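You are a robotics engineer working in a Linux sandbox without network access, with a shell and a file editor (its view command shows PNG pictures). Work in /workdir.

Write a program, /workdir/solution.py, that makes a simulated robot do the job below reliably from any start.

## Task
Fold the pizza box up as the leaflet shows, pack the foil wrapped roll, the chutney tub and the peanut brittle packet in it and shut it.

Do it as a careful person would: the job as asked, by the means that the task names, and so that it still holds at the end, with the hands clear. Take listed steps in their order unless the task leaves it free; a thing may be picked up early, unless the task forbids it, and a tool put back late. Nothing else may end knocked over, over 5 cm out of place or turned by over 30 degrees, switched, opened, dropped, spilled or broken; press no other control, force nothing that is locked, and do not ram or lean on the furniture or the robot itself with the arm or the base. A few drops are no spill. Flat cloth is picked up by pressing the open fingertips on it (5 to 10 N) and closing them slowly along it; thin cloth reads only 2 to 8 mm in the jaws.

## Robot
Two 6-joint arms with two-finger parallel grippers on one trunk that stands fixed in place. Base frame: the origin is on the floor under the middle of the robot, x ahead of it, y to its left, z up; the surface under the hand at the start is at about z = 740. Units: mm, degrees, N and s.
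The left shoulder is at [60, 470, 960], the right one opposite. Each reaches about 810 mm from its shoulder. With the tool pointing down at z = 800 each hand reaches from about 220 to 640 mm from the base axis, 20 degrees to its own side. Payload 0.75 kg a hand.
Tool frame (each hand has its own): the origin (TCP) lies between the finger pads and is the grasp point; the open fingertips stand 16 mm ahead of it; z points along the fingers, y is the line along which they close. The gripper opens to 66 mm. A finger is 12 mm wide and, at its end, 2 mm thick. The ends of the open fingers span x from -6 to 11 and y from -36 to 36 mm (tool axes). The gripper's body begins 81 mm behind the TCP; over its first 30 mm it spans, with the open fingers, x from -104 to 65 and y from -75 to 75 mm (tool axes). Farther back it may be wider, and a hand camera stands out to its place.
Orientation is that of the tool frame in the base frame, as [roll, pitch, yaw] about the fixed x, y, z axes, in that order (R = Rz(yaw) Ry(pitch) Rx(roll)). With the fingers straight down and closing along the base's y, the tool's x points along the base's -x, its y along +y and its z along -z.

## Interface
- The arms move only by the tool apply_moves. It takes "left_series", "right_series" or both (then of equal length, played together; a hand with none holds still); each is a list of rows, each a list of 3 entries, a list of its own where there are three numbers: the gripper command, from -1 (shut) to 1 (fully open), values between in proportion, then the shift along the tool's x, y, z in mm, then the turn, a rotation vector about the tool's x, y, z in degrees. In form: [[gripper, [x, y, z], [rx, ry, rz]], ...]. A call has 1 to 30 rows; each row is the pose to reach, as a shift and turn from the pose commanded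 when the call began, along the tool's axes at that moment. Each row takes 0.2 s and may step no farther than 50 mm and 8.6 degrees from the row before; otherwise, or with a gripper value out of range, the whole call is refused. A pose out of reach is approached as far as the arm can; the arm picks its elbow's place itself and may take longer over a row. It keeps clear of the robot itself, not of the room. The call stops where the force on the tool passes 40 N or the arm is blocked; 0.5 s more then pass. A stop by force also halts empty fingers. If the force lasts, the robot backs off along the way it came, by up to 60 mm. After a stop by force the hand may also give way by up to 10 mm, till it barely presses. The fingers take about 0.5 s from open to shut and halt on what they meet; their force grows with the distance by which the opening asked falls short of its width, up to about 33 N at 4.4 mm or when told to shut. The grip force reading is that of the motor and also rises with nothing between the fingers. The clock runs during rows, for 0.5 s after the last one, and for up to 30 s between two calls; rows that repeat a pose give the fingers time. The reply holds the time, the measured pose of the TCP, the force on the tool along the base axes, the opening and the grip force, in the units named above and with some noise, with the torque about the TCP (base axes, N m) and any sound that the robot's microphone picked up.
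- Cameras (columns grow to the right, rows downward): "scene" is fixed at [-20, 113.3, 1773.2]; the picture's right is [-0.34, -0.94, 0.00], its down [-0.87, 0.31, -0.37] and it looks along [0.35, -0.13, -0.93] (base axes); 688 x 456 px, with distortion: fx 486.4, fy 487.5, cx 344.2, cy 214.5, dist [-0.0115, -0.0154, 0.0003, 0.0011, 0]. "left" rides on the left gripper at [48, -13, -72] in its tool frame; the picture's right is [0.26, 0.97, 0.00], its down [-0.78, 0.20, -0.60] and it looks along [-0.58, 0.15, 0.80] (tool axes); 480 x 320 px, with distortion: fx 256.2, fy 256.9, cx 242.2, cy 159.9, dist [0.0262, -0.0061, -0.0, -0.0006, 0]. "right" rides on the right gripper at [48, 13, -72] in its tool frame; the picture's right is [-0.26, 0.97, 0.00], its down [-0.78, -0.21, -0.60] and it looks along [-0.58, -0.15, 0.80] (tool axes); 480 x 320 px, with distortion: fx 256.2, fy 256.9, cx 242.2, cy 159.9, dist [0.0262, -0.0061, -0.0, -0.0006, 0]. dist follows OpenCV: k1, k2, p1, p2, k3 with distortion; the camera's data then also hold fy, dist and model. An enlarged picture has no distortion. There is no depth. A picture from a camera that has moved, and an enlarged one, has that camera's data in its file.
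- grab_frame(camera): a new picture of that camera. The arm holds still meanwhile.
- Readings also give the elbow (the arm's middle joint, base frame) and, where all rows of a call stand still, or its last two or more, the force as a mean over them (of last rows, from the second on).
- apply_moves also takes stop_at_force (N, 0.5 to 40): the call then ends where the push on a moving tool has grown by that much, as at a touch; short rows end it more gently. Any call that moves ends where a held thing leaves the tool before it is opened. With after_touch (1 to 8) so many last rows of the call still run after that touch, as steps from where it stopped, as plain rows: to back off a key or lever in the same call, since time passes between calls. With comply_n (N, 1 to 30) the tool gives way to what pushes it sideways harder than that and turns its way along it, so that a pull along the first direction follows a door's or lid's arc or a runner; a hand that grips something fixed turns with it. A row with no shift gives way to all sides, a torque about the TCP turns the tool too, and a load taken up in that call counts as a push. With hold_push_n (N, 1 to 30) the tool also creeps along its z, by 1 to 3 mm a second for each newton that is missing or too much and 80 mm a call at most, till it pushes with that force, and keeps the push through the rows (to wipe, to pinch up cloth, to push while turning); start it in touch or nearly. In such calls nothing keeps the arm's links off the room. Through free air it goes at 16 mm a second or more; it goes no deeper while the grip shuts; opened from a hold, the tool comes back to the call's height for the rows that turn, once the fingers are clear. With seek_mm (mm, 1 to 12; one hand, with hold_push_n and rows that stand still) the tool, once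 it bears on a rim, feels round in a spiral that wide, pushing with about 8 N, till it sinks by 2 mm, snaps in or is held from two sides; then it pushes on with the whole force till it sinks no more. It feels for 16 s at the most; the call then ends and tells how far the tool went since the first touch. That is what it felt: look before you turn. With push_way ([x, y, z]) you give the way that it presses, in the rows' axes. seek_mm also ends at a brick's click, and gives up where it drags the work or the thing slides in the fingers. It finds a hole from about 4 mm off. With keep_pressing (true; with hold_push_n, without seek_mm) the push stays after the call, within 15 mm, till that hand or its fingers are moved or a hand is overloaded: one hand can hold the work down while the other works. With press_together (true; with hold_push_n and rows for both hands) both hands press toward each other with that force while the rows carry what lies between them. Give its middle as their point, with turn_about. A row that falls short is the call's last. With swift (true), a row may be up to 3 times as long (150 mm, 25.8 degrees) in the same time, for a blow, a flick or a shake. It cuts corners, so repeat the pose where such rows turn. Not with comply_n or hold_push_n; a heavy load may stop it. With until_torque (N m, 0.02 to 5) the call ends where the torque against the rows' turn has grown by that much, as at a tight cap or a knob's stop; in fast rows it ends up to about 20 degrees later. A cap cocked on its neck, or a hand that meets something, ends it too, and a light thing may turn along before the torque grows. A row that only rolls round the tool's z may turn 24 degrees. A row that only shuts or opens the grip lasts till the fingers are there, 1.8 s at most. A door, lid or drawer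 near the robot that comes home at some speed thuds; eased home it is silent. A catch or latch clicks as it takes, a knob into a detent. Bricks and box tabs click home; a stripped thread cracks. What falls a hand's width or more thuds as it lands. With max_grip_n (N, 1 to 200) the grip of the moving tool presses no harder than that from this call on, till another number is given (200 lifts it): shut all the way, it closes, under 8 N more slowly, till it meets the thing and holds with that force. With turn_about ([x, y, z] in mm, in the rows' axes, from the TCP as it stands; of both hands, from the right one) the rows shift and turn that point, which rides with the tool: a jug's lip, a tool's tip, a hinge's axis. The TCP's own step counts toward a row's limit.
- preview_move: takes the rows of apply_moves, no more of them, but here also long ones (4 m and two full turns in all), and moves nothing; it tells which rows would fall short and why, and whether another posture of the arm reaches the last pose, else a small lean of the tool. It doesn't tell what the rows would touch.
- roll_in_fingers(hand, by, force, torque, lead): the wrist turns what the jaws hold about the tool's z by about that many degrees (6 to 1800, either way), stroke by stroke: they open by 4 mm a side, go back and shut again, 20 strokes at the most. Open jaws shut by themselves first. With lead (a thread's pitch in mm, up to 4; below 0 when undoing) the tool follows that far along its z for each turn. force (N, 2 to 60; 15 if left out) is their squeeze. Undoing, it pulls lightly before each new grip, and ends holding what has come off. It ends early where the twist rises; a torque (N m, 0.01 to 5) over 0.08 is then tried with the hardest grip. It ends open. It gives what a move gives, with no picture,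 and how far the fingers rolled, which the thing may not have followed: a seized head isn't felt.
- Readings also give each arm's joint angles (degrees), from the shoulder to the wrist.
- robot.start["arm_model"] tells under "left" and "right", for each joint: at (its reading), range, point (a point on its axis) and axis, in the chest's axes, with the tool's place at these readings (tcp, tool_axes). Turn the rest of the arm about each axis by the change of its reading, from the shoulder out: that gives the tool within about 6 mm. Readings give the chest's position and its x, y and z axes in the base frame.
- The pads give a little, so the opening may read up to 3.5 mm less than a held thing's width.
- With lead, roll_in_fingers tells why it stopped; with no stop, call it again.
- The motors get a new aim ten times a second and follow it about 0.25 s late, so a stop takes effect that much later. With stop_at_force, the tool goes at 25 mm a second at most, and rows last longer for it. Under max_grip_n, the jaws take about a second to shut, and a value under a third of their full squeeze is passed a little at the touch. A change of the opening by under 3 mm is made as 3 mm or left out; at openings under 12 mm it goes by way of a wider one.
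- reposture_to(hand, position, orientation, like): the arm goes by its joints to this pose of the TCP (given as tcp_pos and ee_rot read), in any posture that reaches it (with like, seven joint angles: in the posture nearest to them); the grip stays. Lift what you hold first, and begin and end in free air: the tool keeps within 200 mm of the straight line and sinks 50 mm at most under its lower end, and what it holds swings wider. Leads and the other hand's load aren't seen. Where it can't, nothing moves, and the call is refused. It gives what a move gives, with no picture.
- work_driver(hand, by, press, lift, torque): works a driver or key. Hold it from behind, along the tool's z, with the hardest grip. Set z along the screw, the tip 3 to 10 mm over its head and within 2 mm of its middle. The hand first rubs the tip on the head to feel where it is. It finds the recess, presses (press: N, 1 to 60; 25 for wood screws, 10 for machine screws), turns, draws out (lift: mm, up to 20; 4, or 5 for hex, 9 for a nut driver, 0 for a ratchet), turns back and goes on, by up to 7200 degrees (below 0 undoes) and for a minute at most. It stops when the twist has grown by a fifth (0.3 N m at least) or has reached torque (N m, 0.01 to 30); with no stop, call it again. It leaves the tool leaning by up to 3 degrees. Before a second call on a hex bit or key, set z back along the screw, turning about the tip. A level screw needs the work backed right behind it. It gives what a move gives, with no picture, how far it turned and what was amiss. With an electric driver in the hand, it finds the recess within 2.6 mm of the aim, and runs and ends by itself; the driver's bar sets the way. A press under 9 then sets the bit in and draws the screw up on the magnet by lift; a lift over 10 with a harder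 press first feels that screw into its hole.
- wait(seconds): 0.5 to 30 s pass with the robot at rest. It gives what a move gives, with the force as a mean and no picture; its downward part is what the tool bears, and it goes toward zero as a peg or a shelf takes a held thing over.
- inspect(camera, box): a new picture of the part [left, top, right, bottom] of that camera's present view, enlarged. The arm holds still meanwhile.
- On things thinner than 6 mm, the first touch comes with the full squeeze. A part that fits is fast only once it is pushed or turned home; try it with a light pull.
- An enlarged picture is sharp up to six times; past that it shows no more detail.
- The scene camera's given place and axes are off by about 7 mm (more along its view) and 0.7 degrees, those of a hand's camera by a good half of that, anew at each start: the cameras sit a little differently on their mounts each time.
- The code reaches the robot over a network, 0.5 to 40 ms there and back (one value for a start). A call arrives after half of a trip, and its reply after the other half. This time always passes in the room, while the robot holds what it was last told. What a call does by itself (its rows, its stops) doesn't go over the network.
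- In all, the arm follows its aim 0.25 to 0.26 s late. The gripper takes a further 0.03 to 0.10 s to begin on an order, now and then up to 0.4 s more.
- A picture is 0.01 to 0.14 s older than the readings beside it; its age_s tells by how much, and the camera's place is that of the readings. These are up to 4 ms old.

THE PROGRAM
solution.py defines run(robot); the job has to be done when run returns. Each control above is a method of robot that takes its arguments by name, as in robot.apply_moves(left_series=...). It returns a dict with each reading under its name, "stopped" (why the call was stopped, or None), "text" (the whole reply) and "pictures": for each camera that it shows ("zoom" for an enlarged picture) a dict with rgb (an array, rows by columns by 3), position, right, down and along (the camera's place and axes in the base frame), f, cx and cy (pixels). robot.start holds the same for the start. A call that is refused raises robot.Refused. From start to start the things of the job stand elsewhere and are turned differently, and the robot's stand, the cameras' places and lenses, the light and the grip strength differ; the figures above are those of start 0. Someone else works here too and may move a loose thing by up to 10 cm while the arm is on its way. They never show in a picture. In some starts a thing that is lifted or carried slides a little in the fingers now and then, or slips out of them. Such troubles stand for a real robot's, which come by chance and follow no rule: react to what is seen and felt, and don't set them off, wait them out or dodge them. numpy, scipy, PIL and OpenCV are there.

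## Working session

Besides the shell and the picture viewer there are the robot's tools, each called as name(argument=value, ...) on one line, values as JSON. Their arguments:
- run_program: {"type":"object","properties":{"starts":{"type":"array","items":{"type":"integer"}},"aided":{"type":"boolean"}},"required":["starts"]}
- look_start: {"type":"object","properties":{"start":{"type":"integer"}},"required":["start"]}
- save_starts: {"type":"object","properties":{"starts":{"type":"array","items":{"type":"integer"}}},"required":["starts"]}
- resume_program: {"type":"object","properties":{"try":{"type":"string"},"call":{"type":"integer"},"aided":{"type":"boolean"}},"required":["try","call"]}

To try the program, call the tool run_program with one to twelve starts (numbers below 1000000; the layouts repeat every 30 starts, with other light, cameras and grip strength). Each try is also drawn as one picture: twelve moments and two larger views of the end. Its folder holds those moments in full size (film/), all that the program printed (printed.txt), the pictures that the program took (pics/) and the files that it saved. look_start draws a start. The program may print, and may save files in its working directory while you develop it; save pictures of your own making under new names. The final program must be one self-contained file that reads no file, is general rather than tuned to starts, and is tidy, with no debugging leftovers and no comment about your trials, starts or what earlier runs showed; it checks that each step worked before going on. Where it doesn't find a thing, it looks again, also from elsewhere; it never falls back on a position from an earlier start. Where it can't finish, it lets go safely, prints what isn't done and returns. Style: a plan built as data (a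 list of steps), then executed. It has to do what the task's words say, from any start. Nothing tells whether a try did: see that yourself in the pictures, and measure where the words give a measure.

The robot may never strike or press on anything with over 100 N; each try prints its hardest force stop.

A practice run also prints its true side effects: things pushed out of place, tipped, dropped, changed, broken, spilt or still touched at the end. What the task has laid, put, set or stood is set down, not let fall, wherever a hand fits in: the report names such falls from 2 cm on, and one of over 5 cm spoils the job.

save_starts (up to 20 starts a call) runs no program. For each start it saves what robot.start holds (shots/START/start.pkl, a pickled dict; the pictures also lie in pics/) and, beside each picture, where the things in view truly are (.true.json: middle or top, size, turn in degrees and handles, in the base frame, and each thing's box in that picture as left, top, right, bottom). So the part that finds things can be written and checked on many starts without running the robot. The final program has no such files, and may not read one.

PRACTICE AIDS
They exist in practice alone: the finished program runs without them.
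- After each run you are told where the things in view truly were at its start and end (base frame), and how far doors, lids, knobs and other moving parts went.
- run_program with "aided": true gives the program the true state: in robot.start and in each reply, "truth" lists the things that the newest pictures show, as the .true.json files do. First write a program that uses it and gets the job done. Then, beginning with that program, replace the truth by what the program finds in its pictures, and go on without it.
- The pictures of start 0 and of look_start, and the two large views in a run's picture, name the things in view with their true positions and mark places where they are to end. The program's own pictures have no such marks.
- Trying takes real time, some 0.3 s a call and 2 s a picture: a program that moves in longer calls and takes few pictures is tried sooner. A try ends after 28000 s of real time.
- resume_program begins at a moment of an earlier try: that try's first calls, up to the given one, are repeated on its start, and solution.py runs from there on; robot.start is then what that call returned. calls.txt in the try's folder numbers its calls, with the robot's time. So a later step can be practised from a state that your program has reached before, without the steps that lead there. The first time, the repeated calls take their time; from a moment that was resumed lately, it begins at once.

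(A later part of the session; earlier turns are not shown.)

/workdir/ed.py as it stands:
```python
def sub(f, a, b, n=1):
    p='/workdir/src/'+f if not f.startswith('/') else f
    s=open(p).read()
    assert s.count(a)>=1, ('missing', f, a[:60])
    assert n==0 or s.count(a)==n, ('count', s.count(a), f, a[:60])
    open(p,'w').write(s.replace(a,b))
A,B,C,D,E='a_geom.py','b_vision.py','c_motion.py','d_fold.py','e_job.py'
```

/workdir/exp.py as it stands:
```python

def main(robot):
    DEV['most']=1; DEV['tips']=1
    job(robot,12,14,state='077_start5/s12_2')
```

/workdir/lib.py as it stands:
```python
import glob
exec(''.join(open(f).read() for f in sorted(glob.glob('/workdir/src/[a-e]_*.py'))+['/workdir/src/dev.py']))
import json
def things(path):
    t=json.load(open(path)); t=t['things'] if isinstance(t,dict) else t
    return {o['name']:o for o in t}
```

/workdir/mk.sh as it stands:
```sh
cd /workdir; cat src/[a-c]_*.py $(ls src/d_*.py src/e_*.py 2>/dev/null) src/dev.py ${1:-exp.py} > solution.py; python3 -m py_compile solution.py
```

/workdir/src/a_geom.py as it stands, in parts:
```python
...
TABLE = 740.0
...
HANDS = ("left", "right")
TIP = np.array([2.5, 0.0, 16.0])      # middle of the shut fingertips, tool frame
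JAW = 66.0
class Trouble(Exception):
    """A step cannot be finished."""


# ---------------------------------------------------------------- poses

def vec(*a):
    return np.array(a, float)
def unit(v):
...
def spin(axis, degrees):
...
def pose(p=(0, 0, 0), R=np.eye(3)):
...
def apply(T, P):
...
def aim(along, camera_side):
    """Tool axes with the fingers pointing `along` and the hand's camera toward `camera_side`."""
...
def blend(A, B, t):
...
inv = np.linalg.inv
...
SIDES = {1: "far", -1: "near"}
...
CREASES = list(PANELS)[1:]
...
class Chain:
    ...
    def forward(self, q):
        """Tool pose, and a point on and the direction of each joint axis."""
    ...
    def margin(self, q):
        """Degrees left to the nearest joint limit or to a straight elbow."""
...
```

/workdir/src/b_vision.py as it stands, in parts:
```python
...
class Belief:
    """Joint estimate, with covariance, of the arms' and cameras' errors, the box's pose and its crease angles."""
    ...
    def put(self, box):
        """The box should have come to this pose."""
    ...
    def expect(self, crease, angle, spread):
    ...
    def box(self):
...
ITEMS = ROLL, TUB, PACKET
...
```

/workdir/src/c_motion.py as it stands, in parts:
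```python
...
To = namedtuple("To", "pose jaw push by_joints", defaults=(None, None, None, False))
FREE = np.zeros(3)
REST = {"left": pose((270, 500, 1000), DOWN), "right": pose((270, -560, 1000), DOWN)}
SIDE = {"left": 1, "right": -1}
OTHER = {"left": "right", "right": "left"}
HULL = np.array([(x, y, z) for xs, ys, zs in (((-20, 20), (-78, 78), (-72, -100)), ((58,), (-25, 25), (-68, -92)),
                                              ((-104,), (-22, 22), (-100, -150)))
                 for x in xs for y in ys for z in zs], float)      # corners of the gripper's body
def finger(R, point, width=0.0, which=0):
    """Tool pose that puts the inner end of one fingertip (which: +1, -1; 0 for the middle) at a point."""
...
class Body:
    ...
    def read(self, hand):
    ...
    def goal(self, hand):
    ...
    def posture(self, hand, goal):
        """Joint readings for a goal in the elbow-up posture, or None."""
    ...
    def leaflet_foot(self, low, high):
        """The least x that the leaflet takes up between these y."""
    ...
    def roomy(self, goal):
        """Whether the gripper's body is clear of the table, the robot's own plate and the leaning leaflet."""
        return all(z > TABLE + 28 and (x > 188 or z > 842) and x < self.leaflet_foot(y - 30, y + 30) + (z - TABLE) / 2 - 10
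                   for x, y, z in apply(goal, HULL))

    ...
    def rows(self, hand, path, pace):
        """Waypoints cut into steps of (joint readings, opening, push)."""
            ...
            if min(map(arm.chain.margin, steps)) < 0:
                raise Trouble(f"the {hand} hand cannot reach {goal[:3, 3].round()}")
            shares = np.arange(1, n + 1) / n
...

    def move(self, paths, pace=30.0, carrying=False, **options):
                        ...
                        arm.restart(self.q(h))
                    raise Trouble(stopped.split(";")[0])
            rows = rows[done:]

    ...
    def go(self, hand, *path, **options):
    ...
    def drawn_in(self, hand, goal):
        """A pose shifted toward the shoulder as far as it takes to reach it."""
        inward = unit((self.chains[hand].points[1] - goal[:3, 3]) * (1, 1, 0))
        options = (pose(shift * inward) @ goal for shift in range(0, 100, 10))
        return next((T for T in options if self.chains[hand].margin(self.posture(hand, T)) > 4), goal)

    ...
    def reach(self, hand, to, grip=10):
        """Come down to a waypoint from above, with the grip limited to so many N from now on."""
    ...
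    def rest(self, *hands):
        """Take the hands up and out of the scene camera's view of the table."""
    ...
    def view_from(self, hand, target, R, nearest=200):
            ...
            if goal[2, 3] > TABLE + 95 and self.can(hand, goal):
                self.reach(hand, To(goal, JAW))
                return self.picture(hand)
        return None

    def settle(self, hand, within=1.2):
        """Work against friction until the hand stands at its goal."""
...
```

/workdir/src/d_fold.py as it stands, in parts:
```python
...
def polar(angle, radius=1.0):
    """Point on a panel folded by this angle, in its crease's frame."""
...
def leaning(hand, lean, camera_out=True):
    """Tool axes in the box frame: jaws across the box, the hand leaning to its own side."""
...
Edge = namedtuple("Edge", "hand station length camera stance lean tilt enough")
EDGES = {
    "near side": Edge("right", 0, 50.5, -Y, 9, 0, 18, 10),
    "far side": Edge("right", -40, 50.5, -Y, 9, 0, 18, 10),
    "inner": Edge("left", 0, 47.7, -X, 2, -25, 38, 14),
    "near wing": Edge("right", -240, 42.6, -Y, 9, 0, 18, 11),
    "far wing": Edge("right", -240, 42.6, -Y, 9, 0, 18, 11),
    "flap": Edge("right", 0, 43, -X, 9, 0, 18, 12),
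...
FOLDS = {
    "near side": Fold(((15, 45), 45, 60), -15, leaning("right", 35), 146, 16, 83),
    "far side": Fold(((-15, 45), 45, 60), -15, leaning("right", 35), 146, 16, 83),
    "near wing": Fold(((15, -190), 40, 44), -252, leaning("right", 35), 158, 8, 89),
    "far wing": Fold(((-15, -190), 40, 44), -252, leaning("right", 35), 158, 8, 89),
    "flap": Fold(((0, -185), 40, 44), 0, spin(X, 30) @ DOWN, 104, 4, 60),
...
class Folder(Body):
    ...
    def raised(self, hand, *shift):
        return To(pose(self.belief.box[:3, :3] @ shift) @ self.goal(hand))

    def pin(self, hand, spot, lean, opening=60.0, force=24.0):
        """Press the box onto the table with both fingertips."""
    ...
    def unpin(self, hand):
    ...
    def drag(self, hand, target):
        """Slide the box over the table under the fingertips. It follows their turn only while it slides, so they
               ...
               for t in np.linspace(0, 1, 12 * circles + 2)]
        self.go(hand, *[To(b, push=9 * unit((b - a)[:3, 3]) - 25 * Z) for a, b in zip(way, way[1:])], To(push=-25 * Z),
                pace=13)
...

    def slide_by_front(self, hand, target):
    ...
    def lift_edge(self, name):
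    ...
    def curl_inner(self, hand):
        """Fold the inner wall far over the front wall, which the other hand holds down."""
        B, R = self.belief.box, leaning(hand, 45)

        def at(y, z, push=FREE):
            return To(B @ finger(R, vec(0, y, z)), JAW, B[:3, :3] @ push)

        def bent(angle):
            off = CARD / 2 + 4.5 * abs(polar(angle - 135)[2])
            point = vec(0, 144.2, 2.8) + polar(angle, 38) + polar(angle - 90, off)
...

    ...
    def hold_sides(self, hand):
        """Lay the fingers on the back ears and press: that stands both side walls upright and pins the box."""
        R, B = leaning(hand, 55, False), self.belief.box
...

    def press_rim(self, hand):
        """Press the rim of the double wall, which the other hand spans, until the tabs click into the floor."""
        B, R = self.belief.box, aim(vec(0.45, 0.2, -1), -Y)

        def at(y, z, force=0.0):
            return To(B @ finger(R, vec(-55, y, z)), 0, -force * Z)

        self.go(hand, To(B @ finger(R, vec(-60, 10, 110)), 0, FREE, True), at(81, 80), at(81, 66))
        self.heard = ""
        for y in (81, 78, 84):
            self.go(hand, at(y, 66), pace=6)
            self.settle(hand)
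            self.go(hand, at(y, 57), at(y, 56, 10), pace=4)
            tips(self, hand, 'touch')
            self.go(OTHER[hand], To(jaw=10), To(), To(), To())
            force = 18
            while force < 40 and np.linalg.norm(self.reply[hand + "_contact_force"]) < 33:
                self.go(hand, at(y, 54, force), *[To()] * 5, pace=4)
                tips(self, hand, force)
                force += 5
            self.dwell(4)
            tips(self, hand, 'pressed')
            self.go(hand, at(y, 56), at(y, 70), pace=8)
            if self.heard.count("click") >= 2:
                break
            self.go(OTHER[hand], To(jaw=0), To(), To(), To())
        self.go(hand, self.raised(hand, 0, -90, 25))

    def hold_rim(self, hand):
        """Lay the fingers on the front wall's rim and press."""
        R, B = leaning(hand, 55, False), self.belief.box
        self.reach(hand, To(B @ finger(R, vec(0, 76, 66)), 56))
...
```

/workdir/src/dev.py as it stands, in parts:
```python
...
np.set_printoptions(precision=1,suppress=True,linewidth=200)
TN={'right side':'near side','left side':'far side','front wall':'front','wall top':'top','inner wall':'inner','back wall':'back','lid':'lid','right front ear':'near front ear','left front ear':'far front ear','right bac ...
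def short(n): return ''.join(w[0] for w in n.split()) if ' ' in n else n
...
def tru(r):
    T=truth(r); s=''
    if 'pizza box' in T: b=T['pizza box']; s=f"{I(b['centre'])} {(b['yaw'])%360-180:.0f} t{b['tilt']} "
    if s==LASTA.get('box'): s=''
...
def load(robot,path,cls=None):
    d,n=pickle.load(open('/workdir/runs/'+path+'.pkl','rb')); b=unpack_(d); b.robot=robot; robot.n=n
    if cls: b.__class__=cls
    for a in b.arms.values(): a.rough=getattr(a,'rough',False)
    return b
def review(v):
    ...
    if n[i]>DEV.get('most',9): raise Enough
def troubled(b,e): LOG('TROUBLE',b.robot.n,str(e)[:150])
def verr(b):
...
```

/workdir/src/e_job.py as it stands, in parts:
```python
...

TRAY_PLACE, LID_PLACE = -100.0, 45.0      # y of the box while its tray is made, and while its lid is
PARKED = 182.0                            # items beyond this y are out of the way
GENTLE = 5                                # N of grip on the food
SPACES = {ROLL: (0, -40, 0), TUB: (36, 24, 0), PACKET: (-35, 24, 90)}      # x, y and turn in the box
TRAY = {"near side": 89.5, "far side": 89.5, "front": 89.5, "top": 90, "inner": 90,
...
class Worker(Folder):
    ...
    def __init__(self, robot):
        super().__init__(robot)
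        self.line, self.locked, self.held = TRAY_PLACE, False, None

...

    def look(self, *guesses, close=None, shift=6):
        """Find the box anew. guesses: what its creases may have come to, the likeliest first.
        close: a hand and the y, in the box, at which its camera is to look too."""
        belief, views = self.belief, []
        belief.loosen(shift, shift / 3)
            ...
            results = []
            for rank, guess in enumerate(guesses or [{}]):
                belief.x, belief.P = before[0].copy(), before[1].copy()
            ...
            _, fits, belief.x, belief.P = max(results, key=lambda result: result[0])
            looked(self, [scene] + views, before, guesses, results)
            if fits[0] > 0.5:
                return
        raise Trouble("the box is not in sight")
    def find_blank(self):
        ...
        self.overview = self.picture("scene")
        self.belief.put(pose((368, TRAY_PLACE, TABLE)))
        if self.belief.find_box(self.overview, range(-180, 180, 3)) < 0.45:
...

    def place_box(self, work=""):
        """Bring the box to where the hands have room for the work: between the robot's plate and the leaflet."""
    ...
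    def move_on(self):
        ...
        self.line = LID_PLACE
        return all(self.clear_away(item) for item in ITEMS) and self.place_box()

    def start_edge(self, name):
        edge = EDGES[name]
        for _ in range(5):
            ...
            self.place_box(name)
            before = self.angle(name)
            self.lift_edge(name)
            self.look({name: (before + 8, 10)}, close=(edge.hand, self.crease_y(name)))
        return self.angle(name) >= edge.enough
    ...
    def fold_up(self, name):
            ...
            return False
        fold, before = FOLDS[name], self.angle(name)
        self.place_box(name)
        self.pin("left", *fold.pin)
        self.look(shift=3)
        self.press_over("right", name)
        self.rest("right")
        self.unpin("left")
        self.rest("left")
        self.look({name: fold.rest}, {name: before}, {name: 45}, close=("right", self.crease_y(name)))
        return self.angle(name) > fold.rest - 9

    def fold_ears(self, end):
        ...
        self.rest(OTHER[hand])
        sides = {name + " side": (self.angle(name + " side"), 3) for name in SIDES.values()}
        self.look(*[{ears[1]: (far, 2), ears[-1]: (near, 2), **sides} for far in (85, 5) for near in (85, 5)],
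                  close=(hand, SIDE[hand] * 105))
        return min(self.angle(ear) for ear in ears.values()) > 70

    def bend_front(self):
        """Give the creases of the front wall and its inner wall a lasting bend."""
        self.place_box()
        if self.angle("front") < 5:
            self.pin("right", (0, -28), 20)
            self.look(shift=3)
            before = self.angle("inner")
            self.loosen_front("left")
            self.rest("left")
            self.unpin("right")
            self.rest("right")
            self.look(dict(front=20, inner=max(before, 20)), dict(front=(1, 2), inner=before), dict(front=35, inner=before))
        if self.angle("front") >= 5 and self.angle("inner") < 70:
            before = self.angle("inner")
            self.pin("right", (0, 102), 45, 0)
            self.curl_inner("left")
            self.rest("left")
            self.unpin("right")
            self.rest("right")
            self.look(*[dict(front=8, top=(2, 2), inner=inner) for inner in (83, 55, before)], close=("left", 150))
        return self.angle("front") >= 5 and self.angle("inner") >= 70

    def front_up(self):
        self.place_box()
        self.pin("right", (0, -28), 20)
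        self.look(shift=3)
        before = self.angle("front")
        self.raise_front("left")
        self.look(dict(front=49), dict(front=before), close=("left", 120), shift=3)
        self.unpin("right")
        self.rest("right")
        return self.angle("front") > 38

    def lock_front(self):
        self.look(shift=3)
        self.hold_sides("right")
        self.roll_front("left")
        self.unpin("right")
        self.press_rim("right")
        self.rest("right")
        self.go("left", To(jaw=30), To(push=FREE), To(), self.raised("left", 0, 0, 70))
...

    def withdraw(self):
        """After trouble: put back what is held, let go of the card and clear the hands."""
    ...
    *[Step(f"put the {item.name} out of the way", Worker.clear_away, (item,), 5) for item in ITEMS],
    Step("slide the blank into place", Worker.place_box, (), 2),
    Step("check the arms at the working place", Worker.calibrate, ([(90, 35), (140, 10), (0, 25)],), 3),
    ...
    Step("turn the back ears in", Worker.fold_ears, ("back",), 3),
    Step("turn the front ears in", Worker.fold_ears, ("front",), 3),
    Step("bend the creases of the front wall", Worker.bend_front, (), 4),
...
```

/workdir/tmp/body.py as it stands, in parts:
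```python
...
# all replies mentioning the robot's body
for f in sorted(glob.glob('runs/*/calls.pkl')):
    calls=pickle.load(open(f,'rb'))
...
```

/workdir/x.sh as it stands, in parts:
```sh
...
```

```bash
cd /workdir && cat > dry.py <<'EOF'
# offline dry run of all strokes: wrist distance from the shoulder and roominess over the placing tolerance
import sys
from lib import *
DEV['tips']=0; DEV['watch']=0
class R_:
    n=0
    def __init__(s,start): s.start=start
    def reposture_to(s,**k): return s.start
class Dry(Worker):
    def move(s,paths,pace=30.0,carrying=False,**o):
        for h,p in paths.items():
            try: rows=s.rows(h,p,pace)
            except Trouble as e: s.bad.append(str(e)); raise
            for q,jaw,push in rows[::2]+rows[-1:]:
                T,pts,_=s.chains[h].forward(q); s.far[h]=max(s.far[h],np.linalg.norm(pts[4]-pts[1])); s.marg=min(s.marg,s.chains[h].margin(q))
                if not s.roomy(T):
                    H=apply(T,HULL); s.tight.add(h[0]+('T' if H[:,2].min()<TABLE+28 else 'B'))
            a=s.arms[h]; a.wanted,a.jaw,a.push=rows[-1]
    def q(s,h): return s.arms[h].wanted if hasattr(s,'arms') else super().q(h)
    def tool(s,h): return s.goal(h)
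    def width(s,h): return s.arms[h].jaw
    def dwell(s,t=0): s.heard='click click'
    def settle(s,*a): pass
    def look(s,*a,**k): pass
    def picture(s,c): return None
start=pickle.load(open('shots/0/start.pkl','rb'))
w=Dry(R_(start))
sides={'near side':83,'far side':83}; ears={**sides,**{f'{a} {b} ear':85 for a in('near','far') for b in('front','back')}}
tray={**ears,**TRAY}; wings={**tray,'near wing':89,'far wing':89}; lid={**wings,'flap':60,'back':45}
def fold(name):
    w.pin('left',*FOLDS[name].pin); w.press_over('right',name); w.rest('right'); w.unpin('left')
def earsf(end):
    hand,(spot,lean)=("left",((0,-28),20)) if end=="front" else ("right",((0,45),45))
    w.pin(OTHER[hand],spot,lean); [w.fold_ear(hand,s) for s in SIDES]; w.rest(hand); w.unpin(OTHER[hand])
T_=[('lift inner',{},lambda:w.lift_edge('inner')),('lift near',{},lambda:w.lift_edge('near side')),('lift far',{},lambda:w.lift_edge('far side')),
 ('fold near',{'near side':12},lambda:fold('near side')),('fold far',{'far side':12},lambda:fold('far side')),
 ('back ears',sides,lambda:earsf('back')),('front ears',sides,lambda:earsf('front')),
 ('bend front',{**ears,'inner':15},lambda:(w.pin('right',(0,-28),20),w.loosen_front('left'),w.rest('left'),w.unpin('right'),w.rest('right'),w.pin('right',(0,102),45,0),w.curl_inner('left'),w.rest('left'),w.unpin('right'))),
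 ('front up',{**ears,'inner':83,'front':8},w.front_up),('lock',{**ears,'inner':83,'front':47},w.lock_front),
 ('slide',tray,lambda:w.slide_by_front('left',pose((369,LID_PLACE,TABLE))))]
L_=[('lift near w',tray,lambda:w.lift_edge('near wing')),('lift far w',tray,lambda:w.lift_edge('far wing')),('lift flap',tray,lambda:w.lift_edge('flap')),
 ('fold near w',{**tray,'near wing':12},lambda:fold('near wing')),('fold far w',{**tray,'far wing':12},lambda:fold('far wing')),('fold flap',{**wings,'flap':12},lambda:fold('flap')),
 ('lift lid',{**wings,'flap':60},lambda:(w.pin('left',(0,10),20),w.lift_lid('right'))),('back up',{**wings,'flap':60,'back':18},w.back_up),('shut',lid,w.shut)]
w.place_box=lambda *a: True
y0,y1=float(sys.argv[1]),float(sys.argv[2])
for steps,y in ((T_,y0),(L_,y1)):
  for name,ang,do in steps:
    if len(sys.argv)>3 and not any(a in name for a in sys.argv[3:]): continue
    w.far=dict.fromkeys(HANDS,0); w.bad=[]; w.tight=set(); w.marg=99; nb=0
    for x,dy,th in product((363,385),(-10,20),(-7,7)):
        w.belief.put(pose((x,y+dy,TABLE),spin(Z,th)))
        for c in CREASES: w.belief.expect(c,ang.get(c,0),1)
        for h in HANDS: w.arms[h].wanted=w.posture(h,REST[h]); w.arms[h].jaw=JAW; w.arms[h].push=FREE
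        w.reply={**start,'right_contact_force':[0,0,0]}
        try: do(); w.rest(*HANDS)
        except Trouble as e: nb+=1
    print(f"{name:12s} L{w.far['left']:.0f} R{w.far['right']:.0f} m{w.marg:.0f}",*w.tight,nb or '',w.bad[:2] or '')
EOF
time python3 dry.py -100 45
```

```text
lift inner   L585 R0 m1 lT 2 ['the left hand cannot reach [340.  38. 769.]', 'the left hand cannot reach [362.  38. 769.]']
lift near    L0 R493 m26 rB  
lift far     L0 R592 m9  
fold near    L538 R388 m13 lT rB  
fold far     L515 R544 m16 lT  
back ears    L526 R488 m15 lT  
front ears   L588 R461 m4 2 ['the left hand cannot reach [446. -60. 769.]', 'the left hand cannot reach [470. -40. 769.]']
bend front   L540 R482 m21 lT rT  
front up     L529 R461 m20  
lock         L600 R493 m3 rT 3 ['the left hand cannot reach [400. -32. 774.]', 'the left hand cannot reach [422. -32. 774.]']
slide        L602 R0 m0  
lift near w  L0 R444 m33 rB  
lift far w   L0 R573 m14  
lift flap    L0 R461 m31  
fold near w  L601 R365 m2 lT rB 3 ['the right hand cannot reach [ 238. -211.  760.]', 'the left hand cannot reach [ 378. -143.  765.]']
fold far w   L587 R520 m2 lT  
fold flap    L589 R405 m2 lT  
lift lid     L501 R553 m12 rB  
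back up      L501 R459 m26  
shut         L523 R483 m25  
real	0m13.059s
user	0m13.029s
sys	0m0.072s
```

```bash
cd /workdir && python3 - <<'EOF'
import pickle
s=pickle.load(open('shots/0/start.pkl','rb'))
for h in ('left','right'): print(s['arm_model'][h]['range'], s['arm_model'][h]['point'][1])
import glob,numpy as np
# spread of stands over the layouts
print(np.array([pickle.load(open(f,'rb'))['chest position'] for f in glob.glob('shots/*/start.pkl')]).std(0))
print(np.array([pickle.load(open(f,'rb'))['arm_model']['left']['point'][1] for f in glob.glob('shots/*/start.pkl')]).std(0))
EOF
sed -i 's/for x,dy,th in product((363,385),(-10,20),(-7,7)):/for x,dy,th in product(*eval(os.environ.get("W","(363,380),(-8,15),(-5,5)"))):/' dry.py
sed -i 's/s.marg=min(s.marg,s.chains\[h\].margin(q))/s.marg=min(s.marg,(s.chains[h].margin(q),h[0]+str(np.argmin(np.minimum(q-s.chains[h].range[:,0],s.chains[h].range[:,1]-q)-[0,0,25,0,0,0]))))/; s/w.marg=99/w.marg=(99,"")/; s/m{w.marg:.0f}/m{w.marg[0]:.0f}{w.marg[1]}/' dry.py
python3 - <<'EOF'
import sys; sys.path.insert(0,'/workdir')
from ed import *
sub(D,'"far side": Edge("right", -40,','"far side": Edge("right", -50,')
EOF
python3 dry.py -82 55
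```

```text
[[-175.0, 175.0], [-104.0, 70.0], [0.0, 0.0], [2.0, 178.0], [-175.0, 175.0], [-105.0, 126.0], [-175.0, 175.0]] [60.0, 470.0, 0.0]
[[-175.0, 175.0], [-104.0, 70.0], [0.0, 0.0], [2.0, 178.0], [-175.0, 175.0], [-105.0, 126.0], [-175.0, 175.0]] [60.0, -470.0, 0.0]
[0.12133516 0.11930353 0.09637888]
[0. 0. 0.]
lift inner   L578 R0 m4l1 lT  
lift near    L0 R500 m25r1 rB  
lift far     L0 R587 m10r1  
fold near    L515 R390 m17l1 rB lT  
fold far     L493 R540 m16r1 lT  
back ears    L504 R485 m18l1 lT  
front ears   L587 R463 m5l1  
bend front   L516 R487 m21r1 lT rT  
front up     L505 R463 m23l1  
lock         L602 R498 m2l1 rT  
slide        L597 R0 m10l1  
lift near w  L0 R438 m34r1 rB  
lift far w   L0 R562 m17r1  
lift flap    L0 R453 m32r1  
fold near w  L588 R352 m2l1 rB lT  
fold far w   L573 R504 m6l1 lT  
fold flap    L576 R386 m6l1 lT  
lift lid     L487 R553 m14r5 rB  
back up      L487 R450 m28l1  
shut         L510 R477 m26r1  
```

```bash
cd /workdir && grep -E "^==|look" runs/074_start15/log.txt | sed -E 's/ \(call.*//; s/^[0-9]+ look [0-9\/ ]+ ([0-9]+,-?[0-9]+,-?[0-9]+) e[^ ]+/  \1/' | cut -c1-90 | tr '\n' '|' | fold -w 4000
```

```text
== 0.1 find the blank|  318,-214,-3|== 1.1 check the arms against the cameras|  325,-212,-3|== 2.1 put the foil wrapped roll out of the way|== 3.1 put the chutney tub out of the way|== 4.1 put the peanut brittle packet out of the way|== 5.1 slide the blank into place|  343,-182,-4|== 5.2 slide the blank into place|  375,-110,-3|== 6.1 check the arms at the working place|  375,-110,-3|== 7.1 loosen the inner wall|  377,-112,-3 inner=11|  377,-107,-3|  378,-109,-3 inner=19|== 8.1 fold the near side up|  380,-107,-3 ns=6|  388,-106,-4 ns=14|  379,-105,-3|  380,-105,-3 ns=14/13 inner=20/21|  381,-105,-2 ns=83|== 9.1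 fold the far side up|  377,-104,-2|  370,-105,-2 fs=5|  358,-106,-2 fs=12|  358,-107,-2 ns=83/81 fs=12/12|  356,-108,-4 fs=83 fbe=0/-3|== 10.1 turn the back ears in|  367,-100,-3|  367,-101,-3 fs=83/83 ffe=-0/-3|  367,-101,-3 nbe=85/85 fbe=85|== 11.1 turn the front ears in|  367,-101,-3 fbe=85/86|  366,-102,-3 nfe=85 ffe=86|== 12.1 fold the front wall up|  366,-102,-3 nfe=85/84 ffe=86/83|  367,-103,-3 front=15/16 top=2/2 inner=89/88|  367,-102,-3 fs=82/81 front=50/48|== 13.1 fold the inner wall down into its slots|  367,-102,-3|  368,-101,-2 ns=90 fs=90 front=90 top=90 nfe=90 ffe=90 nbe=85/80|== 14.1 slide the box on|  367,44,0 front=90/89 top=90/88 nfe=90/90|== 15.1 fold the near wing in|  373,46,0 nw=8|  376,51,2 inner=90/91 nw=18|  376,51,2 ns=90/89 fs=90/89 fbe=84/82 nw=18/18|  377,51,2 nw=92|== 16.1 fold the far wing in|  355,44,-1 top=90/86 inner=90/93|  352,43,-2 fw=5|  349,43,-3 fw=11|  346,44,-5 fw=19|  346,44,-5 fw=19/22 nw=92/91|  346,44,-5 fw=96|== 17.1 fold the flap in|  368,45,0 top=90/84|  371,54,0 inner=90/96 flap=5/5|  371,61,1 flap=16/16|  371,61,1 fw=96/94|  371,61,1 flap=59/58|== 18.1 fold the back wall up|  371,61,1 ffe=90/90|  371,60,0 top=90/79 inner=90/100 back=17/18 nbe=85/85 fbe=84/86|  371,60,0 back=38/39|  371,59,0|== 19.1 pack the foil wrapped roll|  371,59,0|== 20.1 pack the chutney tub|  371,59,0|== 21.1 pack the peanut brittle packet|  371,59,0|== 22.1 shut the lid|  371,59,0|  371,59,0 back=90/90 lid=62/60 nbe=85/90 fbe=84/90|  372,61,0 back=88 lid=92 flap=88/88|
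```

```bash
cd /workdir && cat > tmp/rim.py <<'EOF'
import sys; sys.path.insert(0,'/workdir')
from lib import *
import glob
for d in sys.argv[1:]:
  for f in sorted(glob.glob(f'runs/{d}/calls.pkl')):
    log=open(f.replace('calls.pkl','log.txt')).read()
    if ' touch r' not in log: continue
    calls=pickle.load(open(f,'rb')); m=re.search(r'\(call (\d+)',log); n0=int(m[1]) if int(m[1])>2 else 0
    a=int(re.search(r'(\d+) shut l',log)[1]); b=int(re.findall(r'(\d+) pressed r',log)[-1])
    print(f)
    for n in range(a,b+1):
        name,kw,r=calls[n-n0-1]; T=truth(r); g=lambda k: T.get('pizza box '+k,{}).get('now',0)
        l=re.search(rf'^{n} (\w+) r (\S+)',log,re.M)
        if l or 'left_series' in kw: print(n,l[1]+' '+l[2] if l else 'L','wL',r['left_grip_width'],r['left_grip_force'],'Fz %.0f'%r['right_contact_force'][2],'f/t/i %.0f %.0f %.0f'%(g('front wall'),g('wall top'),g('inner wall')),'sum %.1f'%(g('front wall')+g('wall top')+g('inner wall')),'CLICK' if 'click' in r['text'] else '')
EOF
python3 tmp/rim.py '078*' '074_start15' '07[0-3]*' '069*'
```

```text
runs/078_start5/calls.pkl
409 touch -56,82,56 wL 7.9 23.3 Fz 9 f/t/i 90 59 120 sum 269.9 
410 L wL 9.0 7.1 Fz 7 f/t/i 90 59 120 sum 269.5 
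411 18 -56,83,56 wL 13.0 1.0 Fz 15 f/t/i 90 60 116 sum 266.6 
412 23 -56,82,55 wL 10.4 1.2 Fz 21 f/t/i 90 69 110 sum 268.7 
413 28 -56,83,55 wL 10.4 1.1 Fz 28 f/t/i 90 69 109 sum 268.6 
414 33 -56,82,55 wL 10.4 0.8 Fz 30 f/t/i 90 69 109 sum 268.6 
415 38 -56,83,55 wL 10.4 0.7 Fz 36 f/t/i 90 70 109 sum 268.6 
416 pressed -56,83,55 wL 10.4 0.6 Fz 35 f/t/i 90 70 109 sum 268.6 
418 L wL 8.3 20.0 Fz -7 f/t/i 90 63 116 sum 270.0 
423 touch -54,78,55 wL 8.3 20.5 Fz 4 f/t/i 90 63 117 sum 270.0 
424 L wL 9.0 8.1 Fz 4 f/t/i 90 60 120 sum 270.0 
425 18 -56,74,45 wL 9.7 4.0 Fz 4 f/t/i 90 58 120 sum 268.4 
426 23 -58,69,35 wL 9.7 3.9 Fz 2 f/t/i 90 58 120 sum 268.5 
427 28 -59,66,31 wL 9.4 4.0 Fz 5 f/t/i 90 59 120 sum 268.8 
428 33 -58,64,30 wL 9.4 2.3 Fz 10 f/t/i 90 59 120 sum 268.8 
429 38 -57,62,28 wL 9.4 3.5 Fz 13 f/t/i 90 59 120 sum 268.8 
430 pressed -57,62,28 wL 9.4 3.2 Fz 13 f/t/i 90 59 120 sum 268.9 
432 L wL 7.9 24.7 Fz -8 f/t/i 90 60 120 sum 270.0 
435 touch -54,85,56 wL 7.9 25.4 Fz 7 f/t/i 90 60 120 sum 270.0 
436 L wL 10.1 0.9 Fz 8 f/t/i 90 60 118 sum 268.7 
437 18 -54,85,55 wL 9.7 0.0 Fz 14 f/t/i 90 64 115 sum 269.2 
438 23 -54,85,54 wL 9.7 0.5 Fz 18 f/t/i 90 74 106 sum 269.9 
439 28 -54,84,53 wL 9.7 0.3 Fz 24 f/t/i 90 81 100 sum 270.5 CLICK
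440 33 -55,84,53 wL 10.1 0.5 Fz 28 f/t/i 90 82 98 sum 270.8 
441 38 -55,84,52 wL 9.7 1.0 Fz 32 f/t/i 90 88 93 sum 271.0 
442 pressed -55,84,52 wL 9.7 0.5 Fz 32 f/t/i 90 92 89 sum 271.1 
runs/074_start15/calls.pkl
401 touch -57,79,55 wL 7.9 26.2 Fz 3 f/t/i 90 59 121 sum 269.8 
402 L wL 11.0 3.3 Fz 5 f/t/i 90 55 120 sum 265.1 
403 18 -57,80,55 wL 11.0 3.2 Fz 14 f/t/i 90 56 120 sum 265.6 
405 23 -57,80,55 wL 10.3 1.3 Fz 21 f/t/i 90 59 118 sum 267.5 
406 28 -57,79,53 wL 10.1 0.4 Fz 23 f/t/i 90 80 100 sum 269.6 CLICK
407 33 -57,78,53 wL 9.8 0.0 Fz 28 f/t/i 90 81 100 sum 270.7 
408 38 -56,79,52 wL 9.8 0.0 Fz 34 f/t/i 90 84 97 sum 270.6 
409 pressed -57,78,51 wL 10.1 0.1 Fz 34 f/t/i 90 92 89 sum 270.9 
runs/070_start21/calls.pkl
373 touch -56,81,55 wL 9.9 14.7 Fz 7 f/t/i 90 50 124 sum 264.3 
374 L wL 11.0 7.5 Fz 6 f/t/i 90 51 122 sum 263.6 
376 18 -56,83,55 wL 11.0 3.7 Fz 17 f/t/i 90 55 120 sum 265.4 
377 23 -56,84,54 wL 10.6 3.4 Fz 22 f/t/i 90 56 120 sum 266.3 
379 28 -57,82,54 wL 9.9 0.6 Fz 26 f/t/i 90 62 117 sum 268.9 
380 33 -56,81,52 wL 9.5 0.5 Fz 31 f/t/i 90 81 99 sum 270.0 CLICK
381 38 -56,81,51 wL 9.5 0.8 Fz 35 f/t/i 90 85 95 sum 270.1 
382 pressed -57,81,50 wL 9.5 1.0 Fz 35 f/t/i 90 93 88 sum 270.3 
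```

```bash
cd /workdir && cp -r src bak/src078 && python3 - <<'EOF'
from ed import *
sub(C,'''        """Whether the gripper's body is clear of the table, the robot's own plate and the leaning leaflet."""
        return all(z > TABLE + 28 and (x > 188 or z > 842) and x < self.leaflet_foot(y - 30, y + 30) + (z - TABLE) / 2 - 10
                   for x, y, z in apply(goal, HULL))''',
'''        """Whether the gripper's body is clear of the table, the robot's plate and shoulders and the leaning leaflet."""
        return all(z > TABLE + 28 and (x > 188 or z > 842) and np.hypot(x - 60, abs(y) - 470) > 140
                   and x < self.leaflet_foot(y - 30, y + 30) + (z - TABLE) / 2 - 10 for x, y, z in apply(goal, HULL))''')
sub(C,'''                self.reach(hand, To(goal, JAW))
                return self.picture(hand)''','''                try:
                    self.reach(hand, To(goal, JAW))
                except OutOfReach:
                    pass        # the view from where the hand has got to serves as well
                return self.picture(hand)''')
sub(A,'''    """A step cannot be finished."""
''','''    """A step cannot be finished."""


class OutOfReach(Trouble):
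    """An arm falls short of a pose."""
''')
sub(C,'raise Trouble(f"the {hand} hand cannot reach','raise OutOfReach(f"the {hand} hand cannot reach')
sub(C,'''raise Trouble(stopped.split(";")[0])''','''raise (OutOfReach if "out of reach" in stopped else Trouble)(stopped.split(";")[0])''')
sub(D,'''        return To(pose(self.belief.box[:3, :3] @ shift) @ self.goal(hand))''',
'''        """Waypoint shifted from the hand's goal along the box's axes, as far as that is within reach."""
        return To(self.drawn_in(hand, pose(self.belief.box[:3, :3] @ shift) @ self.goal(hand)))''')
sub(C,'''        options = (pose(shift * inward) @ goal for shift in range(0, 100, 10))
        return next((T for T in options if self.chains[hand].margin(self.posture(hand, T)) > 4), goal)''',
'''        options = (pose(shift * inward) @ goal for shift in range(0, 100, 5))
        return next((T for T in options if self.chains[hand].margin(self.posture(hand, T)) > 1), goal)''')
sub(D,'''To(b, push=9 * unit((b - a)[:3, 3]) - 25 * Z) for a, b in zip(way, way[1:])], To(push=-25 * Z),''','''To(b, push=7 * unit((b - a)[:3, 3]) - 22 * Z) for a, b in zip(way, way[1:])], To(push=-22 * Z),''')
sub(D,'''        B, R = self.belief.box, leaning(hand, 45)

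        def at(y, z, push=FREE):''','''        B, R = self.belief.box, leaning(hand, 40)

        def at(y, z, push=FREE):''')
sub(D,"abs(polar(angle - 135)[2])","abs(polar(angle - 140)[2])")
s=open('src/d_fold.py').read()
a=s.index('    def press_rim'); b=s.index('    def hold_rim')
s=s[:a]+'''    def press_rim(self, hand):
        """Press the rim of the double wall, which the other hand spans. Tells whether both tabs have clicked."""
        B, R = self.belief.box, aim(vec(0.45, 0.2, -1), -Y)

        def at(y, z, force=0.0):
            return To(B @ finger(R, vec(-55, y, z)), 0, -force * Z)

        self.go(hand, To(B @ finger(R, vec(-60, 10, 110)), 0, FREE, True), at(83, 80), at(83, 66))
        self.heard = ""
        for y, grip in ((83.5, 3), (85.5, 5), (81.5, 2)):
            self.go(hand, at(y, 66), pace=6)
            self.settle(hand)
            self.go(hand, at(y, 57), at(y, 56, 10), pace=4)
            tips(self, hand, 'touch')
            self.go(OTHER[hand], To(), To(), To(), max_grip_n=grip)
            for force in range(18, 40, 5):
                self.go(hand, at(y, 54, force), *[To()] * 5, pace=4)
                tips(self, hand, force)
                slipped = apply(inv(B) @ self.tool(hand), TIP)[2] < 46
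                if slipped or np.linalg.norm(self.reply[hand + "_contact_force"]) > 33:
                    break
            self.dwell(4)
            tips(self, hand, 'pressed')
            self.go(hand, To(push=FREE), self.raised(hand, 0, 0, 16), pace=8)
            if self.heard.count("click") >= 2:
                break
            self.go(OTHER[hand], To(), To(), To(), max_grip_n=200)
        self.go(hand, self.raised(hand, 0, -90, 25))
        return self.heard.count("click") >= 2

'''+s[b:]
open('src/d_fold.py','w').write(s)

# berths
sub(E,'''TRAY_PLACE, LID_PLACE = -100.0, 45.0      # y of the box while its tray is made, and while its lid is
PARKED = 182.0                            # items beyond this y are out of the way
GENTLE = 5                                # N of grip on the food
''','''# Where the box may lie for a piece of work, so that the hands reach it and clear the robot's plate: least, best, most.
Berth = namedtuple("Berth", "x y")
BERTHS = {
    "inner": Berth((345, 370, 380), (-88, -78, -62)),
    "near side": Berth((363, 371, 392), (-110, -78, -55)),
    "far side": Berth((325, 362, 388), (-110, -76, -62)),
    "ears": Berth((335, 358, 380), (-88, -72, -50)),
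    "front": Berth((335, 358, 378), (-86, -72, -58)),
    "near wing": Berth((363, 370, 382), (50, 60, 78)),
    "far wing": Berth((325, 365, 388), (42, 56, 75)),
    "flap": Berth((335, 368, 385), (42, 52, 78)),
    "lid": Berth((363, 371, 385), (32, 42, 55)),
}
PARKED = 182.0      # items beyond this y are out of the way
GENTLE = 5          # N of grip on the food
''')
sub(E,"self.line, self.locked, self.held = TRAY_PLACE, False, None","self.locked, self.held, self.outcomes = False, None, []")
sub(E,"pose((368, TRAY_PLACE, TABLE))","pose((370, -100, TABLE))")
s=open('src/e_job.py').read()
a=s.index('    def place_box'); b=s.index('    def start_edge')
s=s[:a]+'''    def place_box(self, work):
        """Bring the box to where the hands have room for the work: between the robot's plate and the leaflet."""
        (least, x, most), (low, y, high) = BERTHS[work]
        if work.startswith("far"):
            most = min(most, self.leaflet_foot(y + FOLDS[work].station - 110, y + FOLDS[work].station + 30) - 160)
        target = pose((min(x, most - 8), y, TABLE))
        for _ in range(5):
            B, turn = self.belief.box, abs(np.degrees(self.belief.x[Belief.BOX][5]))
            if least <= B[0, 3] <= most and low <= B[1, 3] <= high and turn < 6:
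                return True
            if self.locked:
                self.slide_by_front("left", target)
            else:
                self.drag("right", blend(B, target, min(1, 45 / max(1, turn))))
            self.rest(*HANDS)
            self.look(shift=30)
        raise Trouble("the box does not slide into place")

    def move_on(self):
        """Slide the box to where the left hand reaches its lid."""
        return all(self.clear_away(item) for item in ITEMS) and self.place_box("near wing")

'''+s[b:]
open('src/e_job.py','w').write(s)
sub(E,'''    def look(self, *guesses, close=None, shift=6):
        """Find the box anew. guesses: what its creases may have come to, the likeliest first.
        close: a hand and the y, in the box, at which its camera is to look too."""
''','''    def foresee(self, *outcomes):
        """Note what the next stroke may make of the creases, the likeliest first: angles, or angles with spreads."""
        self.outcomes = outcomes

    def look(self, close=None, shift=6):
        """Find the box anew, and tell from the foreseen outcomes the one that has come about.
        close: a hand and the y, in the box, at which its camera is to look too."""
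''')
sub(E,"enumerate(guesses or [{}])","enumerate(self.outcomes or [{}])")
sub(E,"looked(self, [scene] + views, before, guesses, results)\n            if fits[0] > 0.5:\n","looked(self, [scene] + views, before, self.outcomes, results)\n            if fits[0] > 0.5:\n                self.outcomes = []\n")
sub(E,'''            before = self.angle(name)
            self.lift_edge(name)
            self.look({name: (before + 8, 10)}, close=(edge.hand, self.crease_y(name)))''','''            self.foresee({name: (self.angle(name) + 8, 10)})
            self.lift_edge(name)
            self.look((edge.hand, self.crease_y(name)))''')
sub(E,'''        fold, before = FOLDS[name], self.angle(name)
        self.place_box(name)
        self.pin("left", *fold.pin)
        self.look(shift=3)
        self.press_over("right", name)
        self.rest("right")
        self.unpin("left")
        self.rest("left")
        self.look({name: fold.rest}, {name: before}, {name: 45}, close=("right", self.crease_y(name)))
        return self.angle(name) > fold.rest - 9''','''        fold = FOLDS[name]
        self.place_box(name)
        self.pin("left", *fold.pin)
        self.look(shift=3)
        self.foresee(*[{name: angle} for angle in (fold.rest, self.angle(name), 35, 60)])
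        self.press_over("right", name)
        self.rest("right")
        self.unpin("left")
        self.rest("left")
        self.look(("right", self.crease_y(name)))
        return self.angle(name) > fold.rest - 7''')
sub(E,'''        self.place_box()
        self.pin(OTHER[hand], spot, lean)
        self.look(shift=3)
        for s, ear in ears.items():''','''        self.place_box("ears")
        self.pin(OTHER[hand], spot, lean)
        self.look(shift=3)
        sides = {name + " side": (self.angle(name + " side"), 3) for name in SIDES.values()}
        self.foresee(*[{ears[1]: (far, 4), ears[-1]: (near, 4), **sides} for far, near in product((85, 5, 45), repeat=2)])
        for s, ear in ears.items():''')
sub(E,'''        sides = {name + " side": (self.angle(name + " side"), 3) for name in SIDES.values()}
        self.look(*[{ears[1]: (far, 2), ears[-1]: (near, 2), **sides} for far in (85, 5) for near in (85, 5)],
                  close=(hand, SIDE[hand] * 105))
''','''        self.look((hand, SIDE[hand] * 105))
''')
s=open('src/e_job.py').read()
a=s.index('    def bend_front'); b=s.index('    def withdraw')
s=s[:a]+'''    def bend_front(self):
        """Give the creases of the front wall and its inner wall a lasting bend."""
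        self.place_box("front")
        if self.angle("front") < 5:
            self.pin("right", (0, -28), 20)
            self.look(shift=3)
            inner = self.angle("inner")
            self.foresee(dict(front=20, inner=max(inner, 20)), dict(front=(1, 2), inner=inner), dict(front=35, inner=inner))
            self.loosen_front("left")
            self.rest("left")
            self.unpin("right")
            self.rest("right")
            self.look()
        if self.angle("front") >= 5 and self.angle("inner") < 70:
            self.foresee(*[dict(front=8, top=(2, 2), inner=inner) for inner in (83, 55, self.angle("inner"))])
            self.pin("right", (0, 102), 45, 0)
            self.curl_inner("left")
            self.rest("left")
            self.unpin("right")
            self.rest("right")
            self.look(("left", 150))
        return self.angle("front") >= 5 and self.angle("inner") >= 70

    def front_up(self):
        self.place_box("front")
        self.pin("right", (0, -28), 20)
        self.look(shift=3)
        self.foresee(dict(front=49), dict(front=self.angle("front")), dict(front=28))
        self.raise_front("left")
        self.look(("left", 120), 3)
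        self.unpin("right")
        self.rest("right")
        return self.angle("front") > 38

    def lock_front(self):
        if not self.locked:
            self.place_box("front")
            self.look(shift=3)
        self.foresee({name: (angle, 0.5) for name, angle in TRAY.items()}, dict(front=55, top=40, inner=90),
                     dict(front=50, top=(5, 4), inner=85))
        if not self.locked:
            self.hold_sides("right")
            self.roll_front("left")
            self.unpin("right")
            self.locked = self.press_rim("right")
            self.rest("right")
            self.go("left", To(jaw=30), To(push=FREE), To(), self.raised("left", 0, 0, 70))
        self.look(("left", 100))
        self.locked = self.locked and self.angle("front") > 85
        return self.locked

    def back_up(self):
        self.place_box("lid")
        self.pin("left", (0, 10), 20)
        self.look(shift=3)
        if self.angle("back") < 12:
            self.foresee(dict(back=18, lid=(-1, 2)), dict(back=(0, 1), lid=(0, 1)))
            self.lift_lid("right")
            self.rest("right")
            self.look(shift=3)
        if self.angle("back") >= 12:
            self.foresee(dict(back=42, lid=(0, 4)), dict(back=self.angle("back")))
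            self.push_lid("right", LID_UP)
            self.dwell()
            self.go("right", *[self.on_lid("right", back, 2) for back in (70, 50, 38)], pace=14)
            self.go("right", self.on_lid("right", 38, 2, -350), self.raised("right", 0, -90, 90))
            self.rest("right")
        self.unpin("left")
        self.rest("left")
        self.look(shift=3)
        return self.angle("back") > 30

    def shut(self):
        self.place_box("lid")
        self.hold_rim("left")
        self.look(shift=3)
        ajar = dict(back=53, lid=57, flap=self.angle("flap")), {name: self.angle(name) for name in ("back", "lid")}
        self.foresee(dict(back=(90, 1), lid=(62, 4)), *ajar)
        self.push_lid("right", LID_UP + LID_DOWN)
        self.go("left", To(push=FREE), self.raised("left", 0, 0, 5), pace=8)
        self.go("left", self.raised("left", 0, 70, 10), self.raised("left", 0, 180, 140))
        self.look(shift=4)
        self.foresee(dict(back=(88, 2), lid=(92, 3), flap=(88, 1)), *ajar, dict(back=85, lid=75, flap=(90, 3)))
        self.tuck_flap()
        self.rest(*HANDS)
        self.dwell(5)
        self.look(("left", 40))
        return self.angle("back") > 83 and self.angle("back") + self.angle("lid") > 176

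'''+s[b:]
open('src/e_job.py','w').write(s)
sub(E,'Worker.place_box, (), 2)','Worker.place_box, ("inner",), 3)')
sub('dev.py',"    if cls: b.__class__=cls\n","    if cls: b.__class__=cls\n    b.outcomes=[]\n")
sub('dev.py',"def troubled(b,e)","def note(*a): LOG(*a)\ndef troubled(b,e)")
EOF
sed -i 's/w.place_box=lambda \*a: True/w.place_box=lambda *a: True; w.foresee=lambda *a: 0/; s/w.belief.put(pose((x,y+dy,TABLE),spin(Z,th)))/w.belief.put(pose((x,dy,TABLE),spin(Z,th))); w.locked=False/; s/for x,dy,th in product(\*eval.*/for x,dy,th in product(BERTHS[WK[name]].x[::2],BERTHS[WK[name]].y[::2],(-6,6)):/; s/^y0,y1=.*/y0=y1=0; WK=dict(zip([t[0] for t in T_+L_],["inner","near side","far side","near side","far side","ears","ears","front","front","front","front","near wing","far wing","flap","near wing","far wing","flap","lid","lid","lid"]))/; s/LID_PLACE/60/; s/len(sys.argv)>3 and not any(a in name for a in sys.argv\[3:\])/len(sys.argv)>1 and not any(a in name for a in sys.argv[1:])/' dry.py; python3 dry.py; grep -n "'pizza box wall top'" -m1 -o runs/078_start5/*.txt | head -1; python3 -c "
from lib import *
c=pickle.load(open('runs/074_start15/calls.pkl','rb')); T=truth([x for x in c if x[2].get('truth')][-1][2])
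for k in T: print(k,T[k]) if k in('pizza box','pizza box wall top','chutney tub') or 'goal' in k else print(k,end='; ')"
```

```text
lift inner   L578 R0 m4l1 lT  
lift near    L0 R517 m22r1 rB  
lift far     L0 R598 m7r1  
fold near    L540 R409 m12l1 rB lT  
fold far     L515 R552 m14r1 lT  
back ears    L505 R497 m18l1 rB lT  
front ears   L588 R475 m4l1 lB  
bend front   L515 R493 m20r1 rT  
front up     L504 R468 m23l1  
lock         L599 R510 m4l1 rT rB  
slide        L593 R0 m11l1  
lift near w  L0 R448 m32r1 rB  
lift far w   L0 R576 m13r1  
lift flap    L0 R465 m30r1  
fold near w  L587 R363 m2l1 rB lT  
fold far w   L582 R520 m4l1 lT  
fold flap    L583 R400 m4l1 lT  
lift lid     L502 R543 m13r5 rB  
back up      L502 R449 m26l1  
shut         L524 R473 m27r1  
pizza box {'name': 'pizza box', 'centre': [374.0, 60.0, 741.0], 'size': [163.0, 173.0, 3.0], 'yaw': 180.0, 'tilt': 0, 'foot_top_z': [740.0, 743.0]}
foil wrapped roll; pizza box inside; chutney tub {'name': 'chutney tub', 'centre': [413.0, 84.0, 755.0], 'size': [50.0, 50.0, 24.0], 'yaw': 38.0, 'tilt': 0, 'foot_top_z': [743.0, 767.0]}
peanut brittle packet; pizza box wall top {'name': 'pizza box wall top', 'centre': [375.0, 143.0, 793.0], 'moves': 'turns', 'axis': [1.0, -0.01, 0.0], 'pivot': [375.0, 147.0, 792.0], 'now': 78.4, 'shut_open': [90.0, 0.0]}
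pizza box right front ear; pizza box front wall; pizza box inner wall; pizza box lid flap; 
```

```bash
cd /workdir && sh x.sh 14 15 078_start5/s14 2 1
```

```text
(no output)
```

resume_program(try="078_start5", call=383, aided=true)

```text
start 5: the program ran to its end; ended at 1009 s after 67 calls; force stops 0; side effects: none; picture: runs/079_start5/film.png
truly, at the start (base frame, mm): pizza box middle [360.0, -133.0, 741.0], turned -157.0 degrees; foil wrapped roll middle [238.0, 164.0, 752.0], turned 86.0 degrees; pizza box inside top [361.0, -135.0, 743.0], turned -157.0 degrees; chutney tub middle [522.0, 68.0, 752.0], turned 86.0 degrees; peanut brittle packet middle [430.0, 229.0, 749.0], turned -8.0 degrees; pizza box back wall middle [405.0, -237.0, 741.0], turned to -0.0 degrees (shut 90.0, open 0.0); pizza box left side middle [459.0, -91.0, 741.0], turned to -0.0 degrees (shut 90.0, open 0.0); pizza box left back ear middle [503.0, -194.0, 741.0], turned to 0.0 degrees (shut 90.0, open 0.0); pizza box right side middle [262.0, -176.0, 741.0], turned to -0.0 degrees (shut 90.0, open 0.0); pizza box front wall middle [316.0, -30.0, 741.0], turned to -0.0 degrees (shut 90.0, open 0.0); pizza box right back ear middle [306.0, -278.0, 741.0], turned to 0.0 degrees (shut 90.0, open 0.0); pizza box left front ear middle [414.0, 12.0, 741.0], turned to -0.0 degrees (shut 90.0, open 0.0); pizza box wall top middle [305.0, -4.0, 741.0], turned to -0.0 degrees (shut 90.0, open 0.0); pizza box right front ear middle [218.0, -72.0, 741.0], turned to -0.0 degrees (shut 90.0, open 0.0); pizza box lid middle [447.0, -335.0, 741.0], turned to 0.0 degrees (shut 90.0, open 0.0); pizza box inner wall middle [293.0, 22.0, 741.0], turned to -0.0 degrees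 (shut 90.0, open 0.0)
truly, at the end (base frame, mm): pizza box middle [368.0, 60.0, 741.0], turned 180.0 degrees; foil wrapped roll middle [275.0, 211.0, 752.0], turned 0.0 degrees; pizza box inside top [368.0, 58.0, 743.0], turned 180.0 degrees; chutney tub middle [535.0, 220.0, 752.0], turned 85.0 degrees; peanut brittle packet middle [430.0, 229.0, 749.0], turned -8.0 degrees; pizza box lid flap middle [366.0, -262.0, 742.0], turned to 0.0 degrees (shut 90.0, open 0.0); pizza box wall top middle [368.0, 143.0, 793.0], turned to 88.8 degrees (shut 90.0, open 0.0); pizza box front wall middle [369.0, 147.0, 767.0], turned to 89.4 degrees (shut 90.0, open 0.0); pizza box inner wall middle [368.0, 139.0, 767.0], turned to 90.4 degrees (shut 90.0, open 0.0)
truly, parts that move: pizza box back wall turns from 90 (shut) to 0 (open) degrees: -0 at the start, -0.9 to 0.3 on the way, -0 at the end; pizza box left side turns from 90 (shut) to 0 (open) degrees: -0 at the start, -0 to 90.3 on the way, 89.5 at the end; pizza box left back ear turns from 90 (shut) to 0 (open) degrees: 0 at the start, 0 to 85.9 on the way, 79 at the end; pizza box right side turns from 90 (shut) to 0 (open) degrees: -0 at the start, -0 to 90.2 on the way, 89.9 at the end; pizza box front wall turns from 90 (shut) to 0 (open) degrees: -0 at the start, -0 to 90.6 on the way, 89.4 at the end; pizza box right back ear turns from 90 (shut) to 0 (open) degrees: 0 at the start, 0 to 84.2 on the way, 78.7 at the end; pizza box left front ear turns from 90 (shut) to 0 (open) degrees: -0 at the start, -0 to 90 on the way, 89.6 at the end; pizza box wall top turns from 90 (shut) to 0 (open) degrees: -0 at the start, -0 to 92.5 on the way, 88.8 at the end
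```

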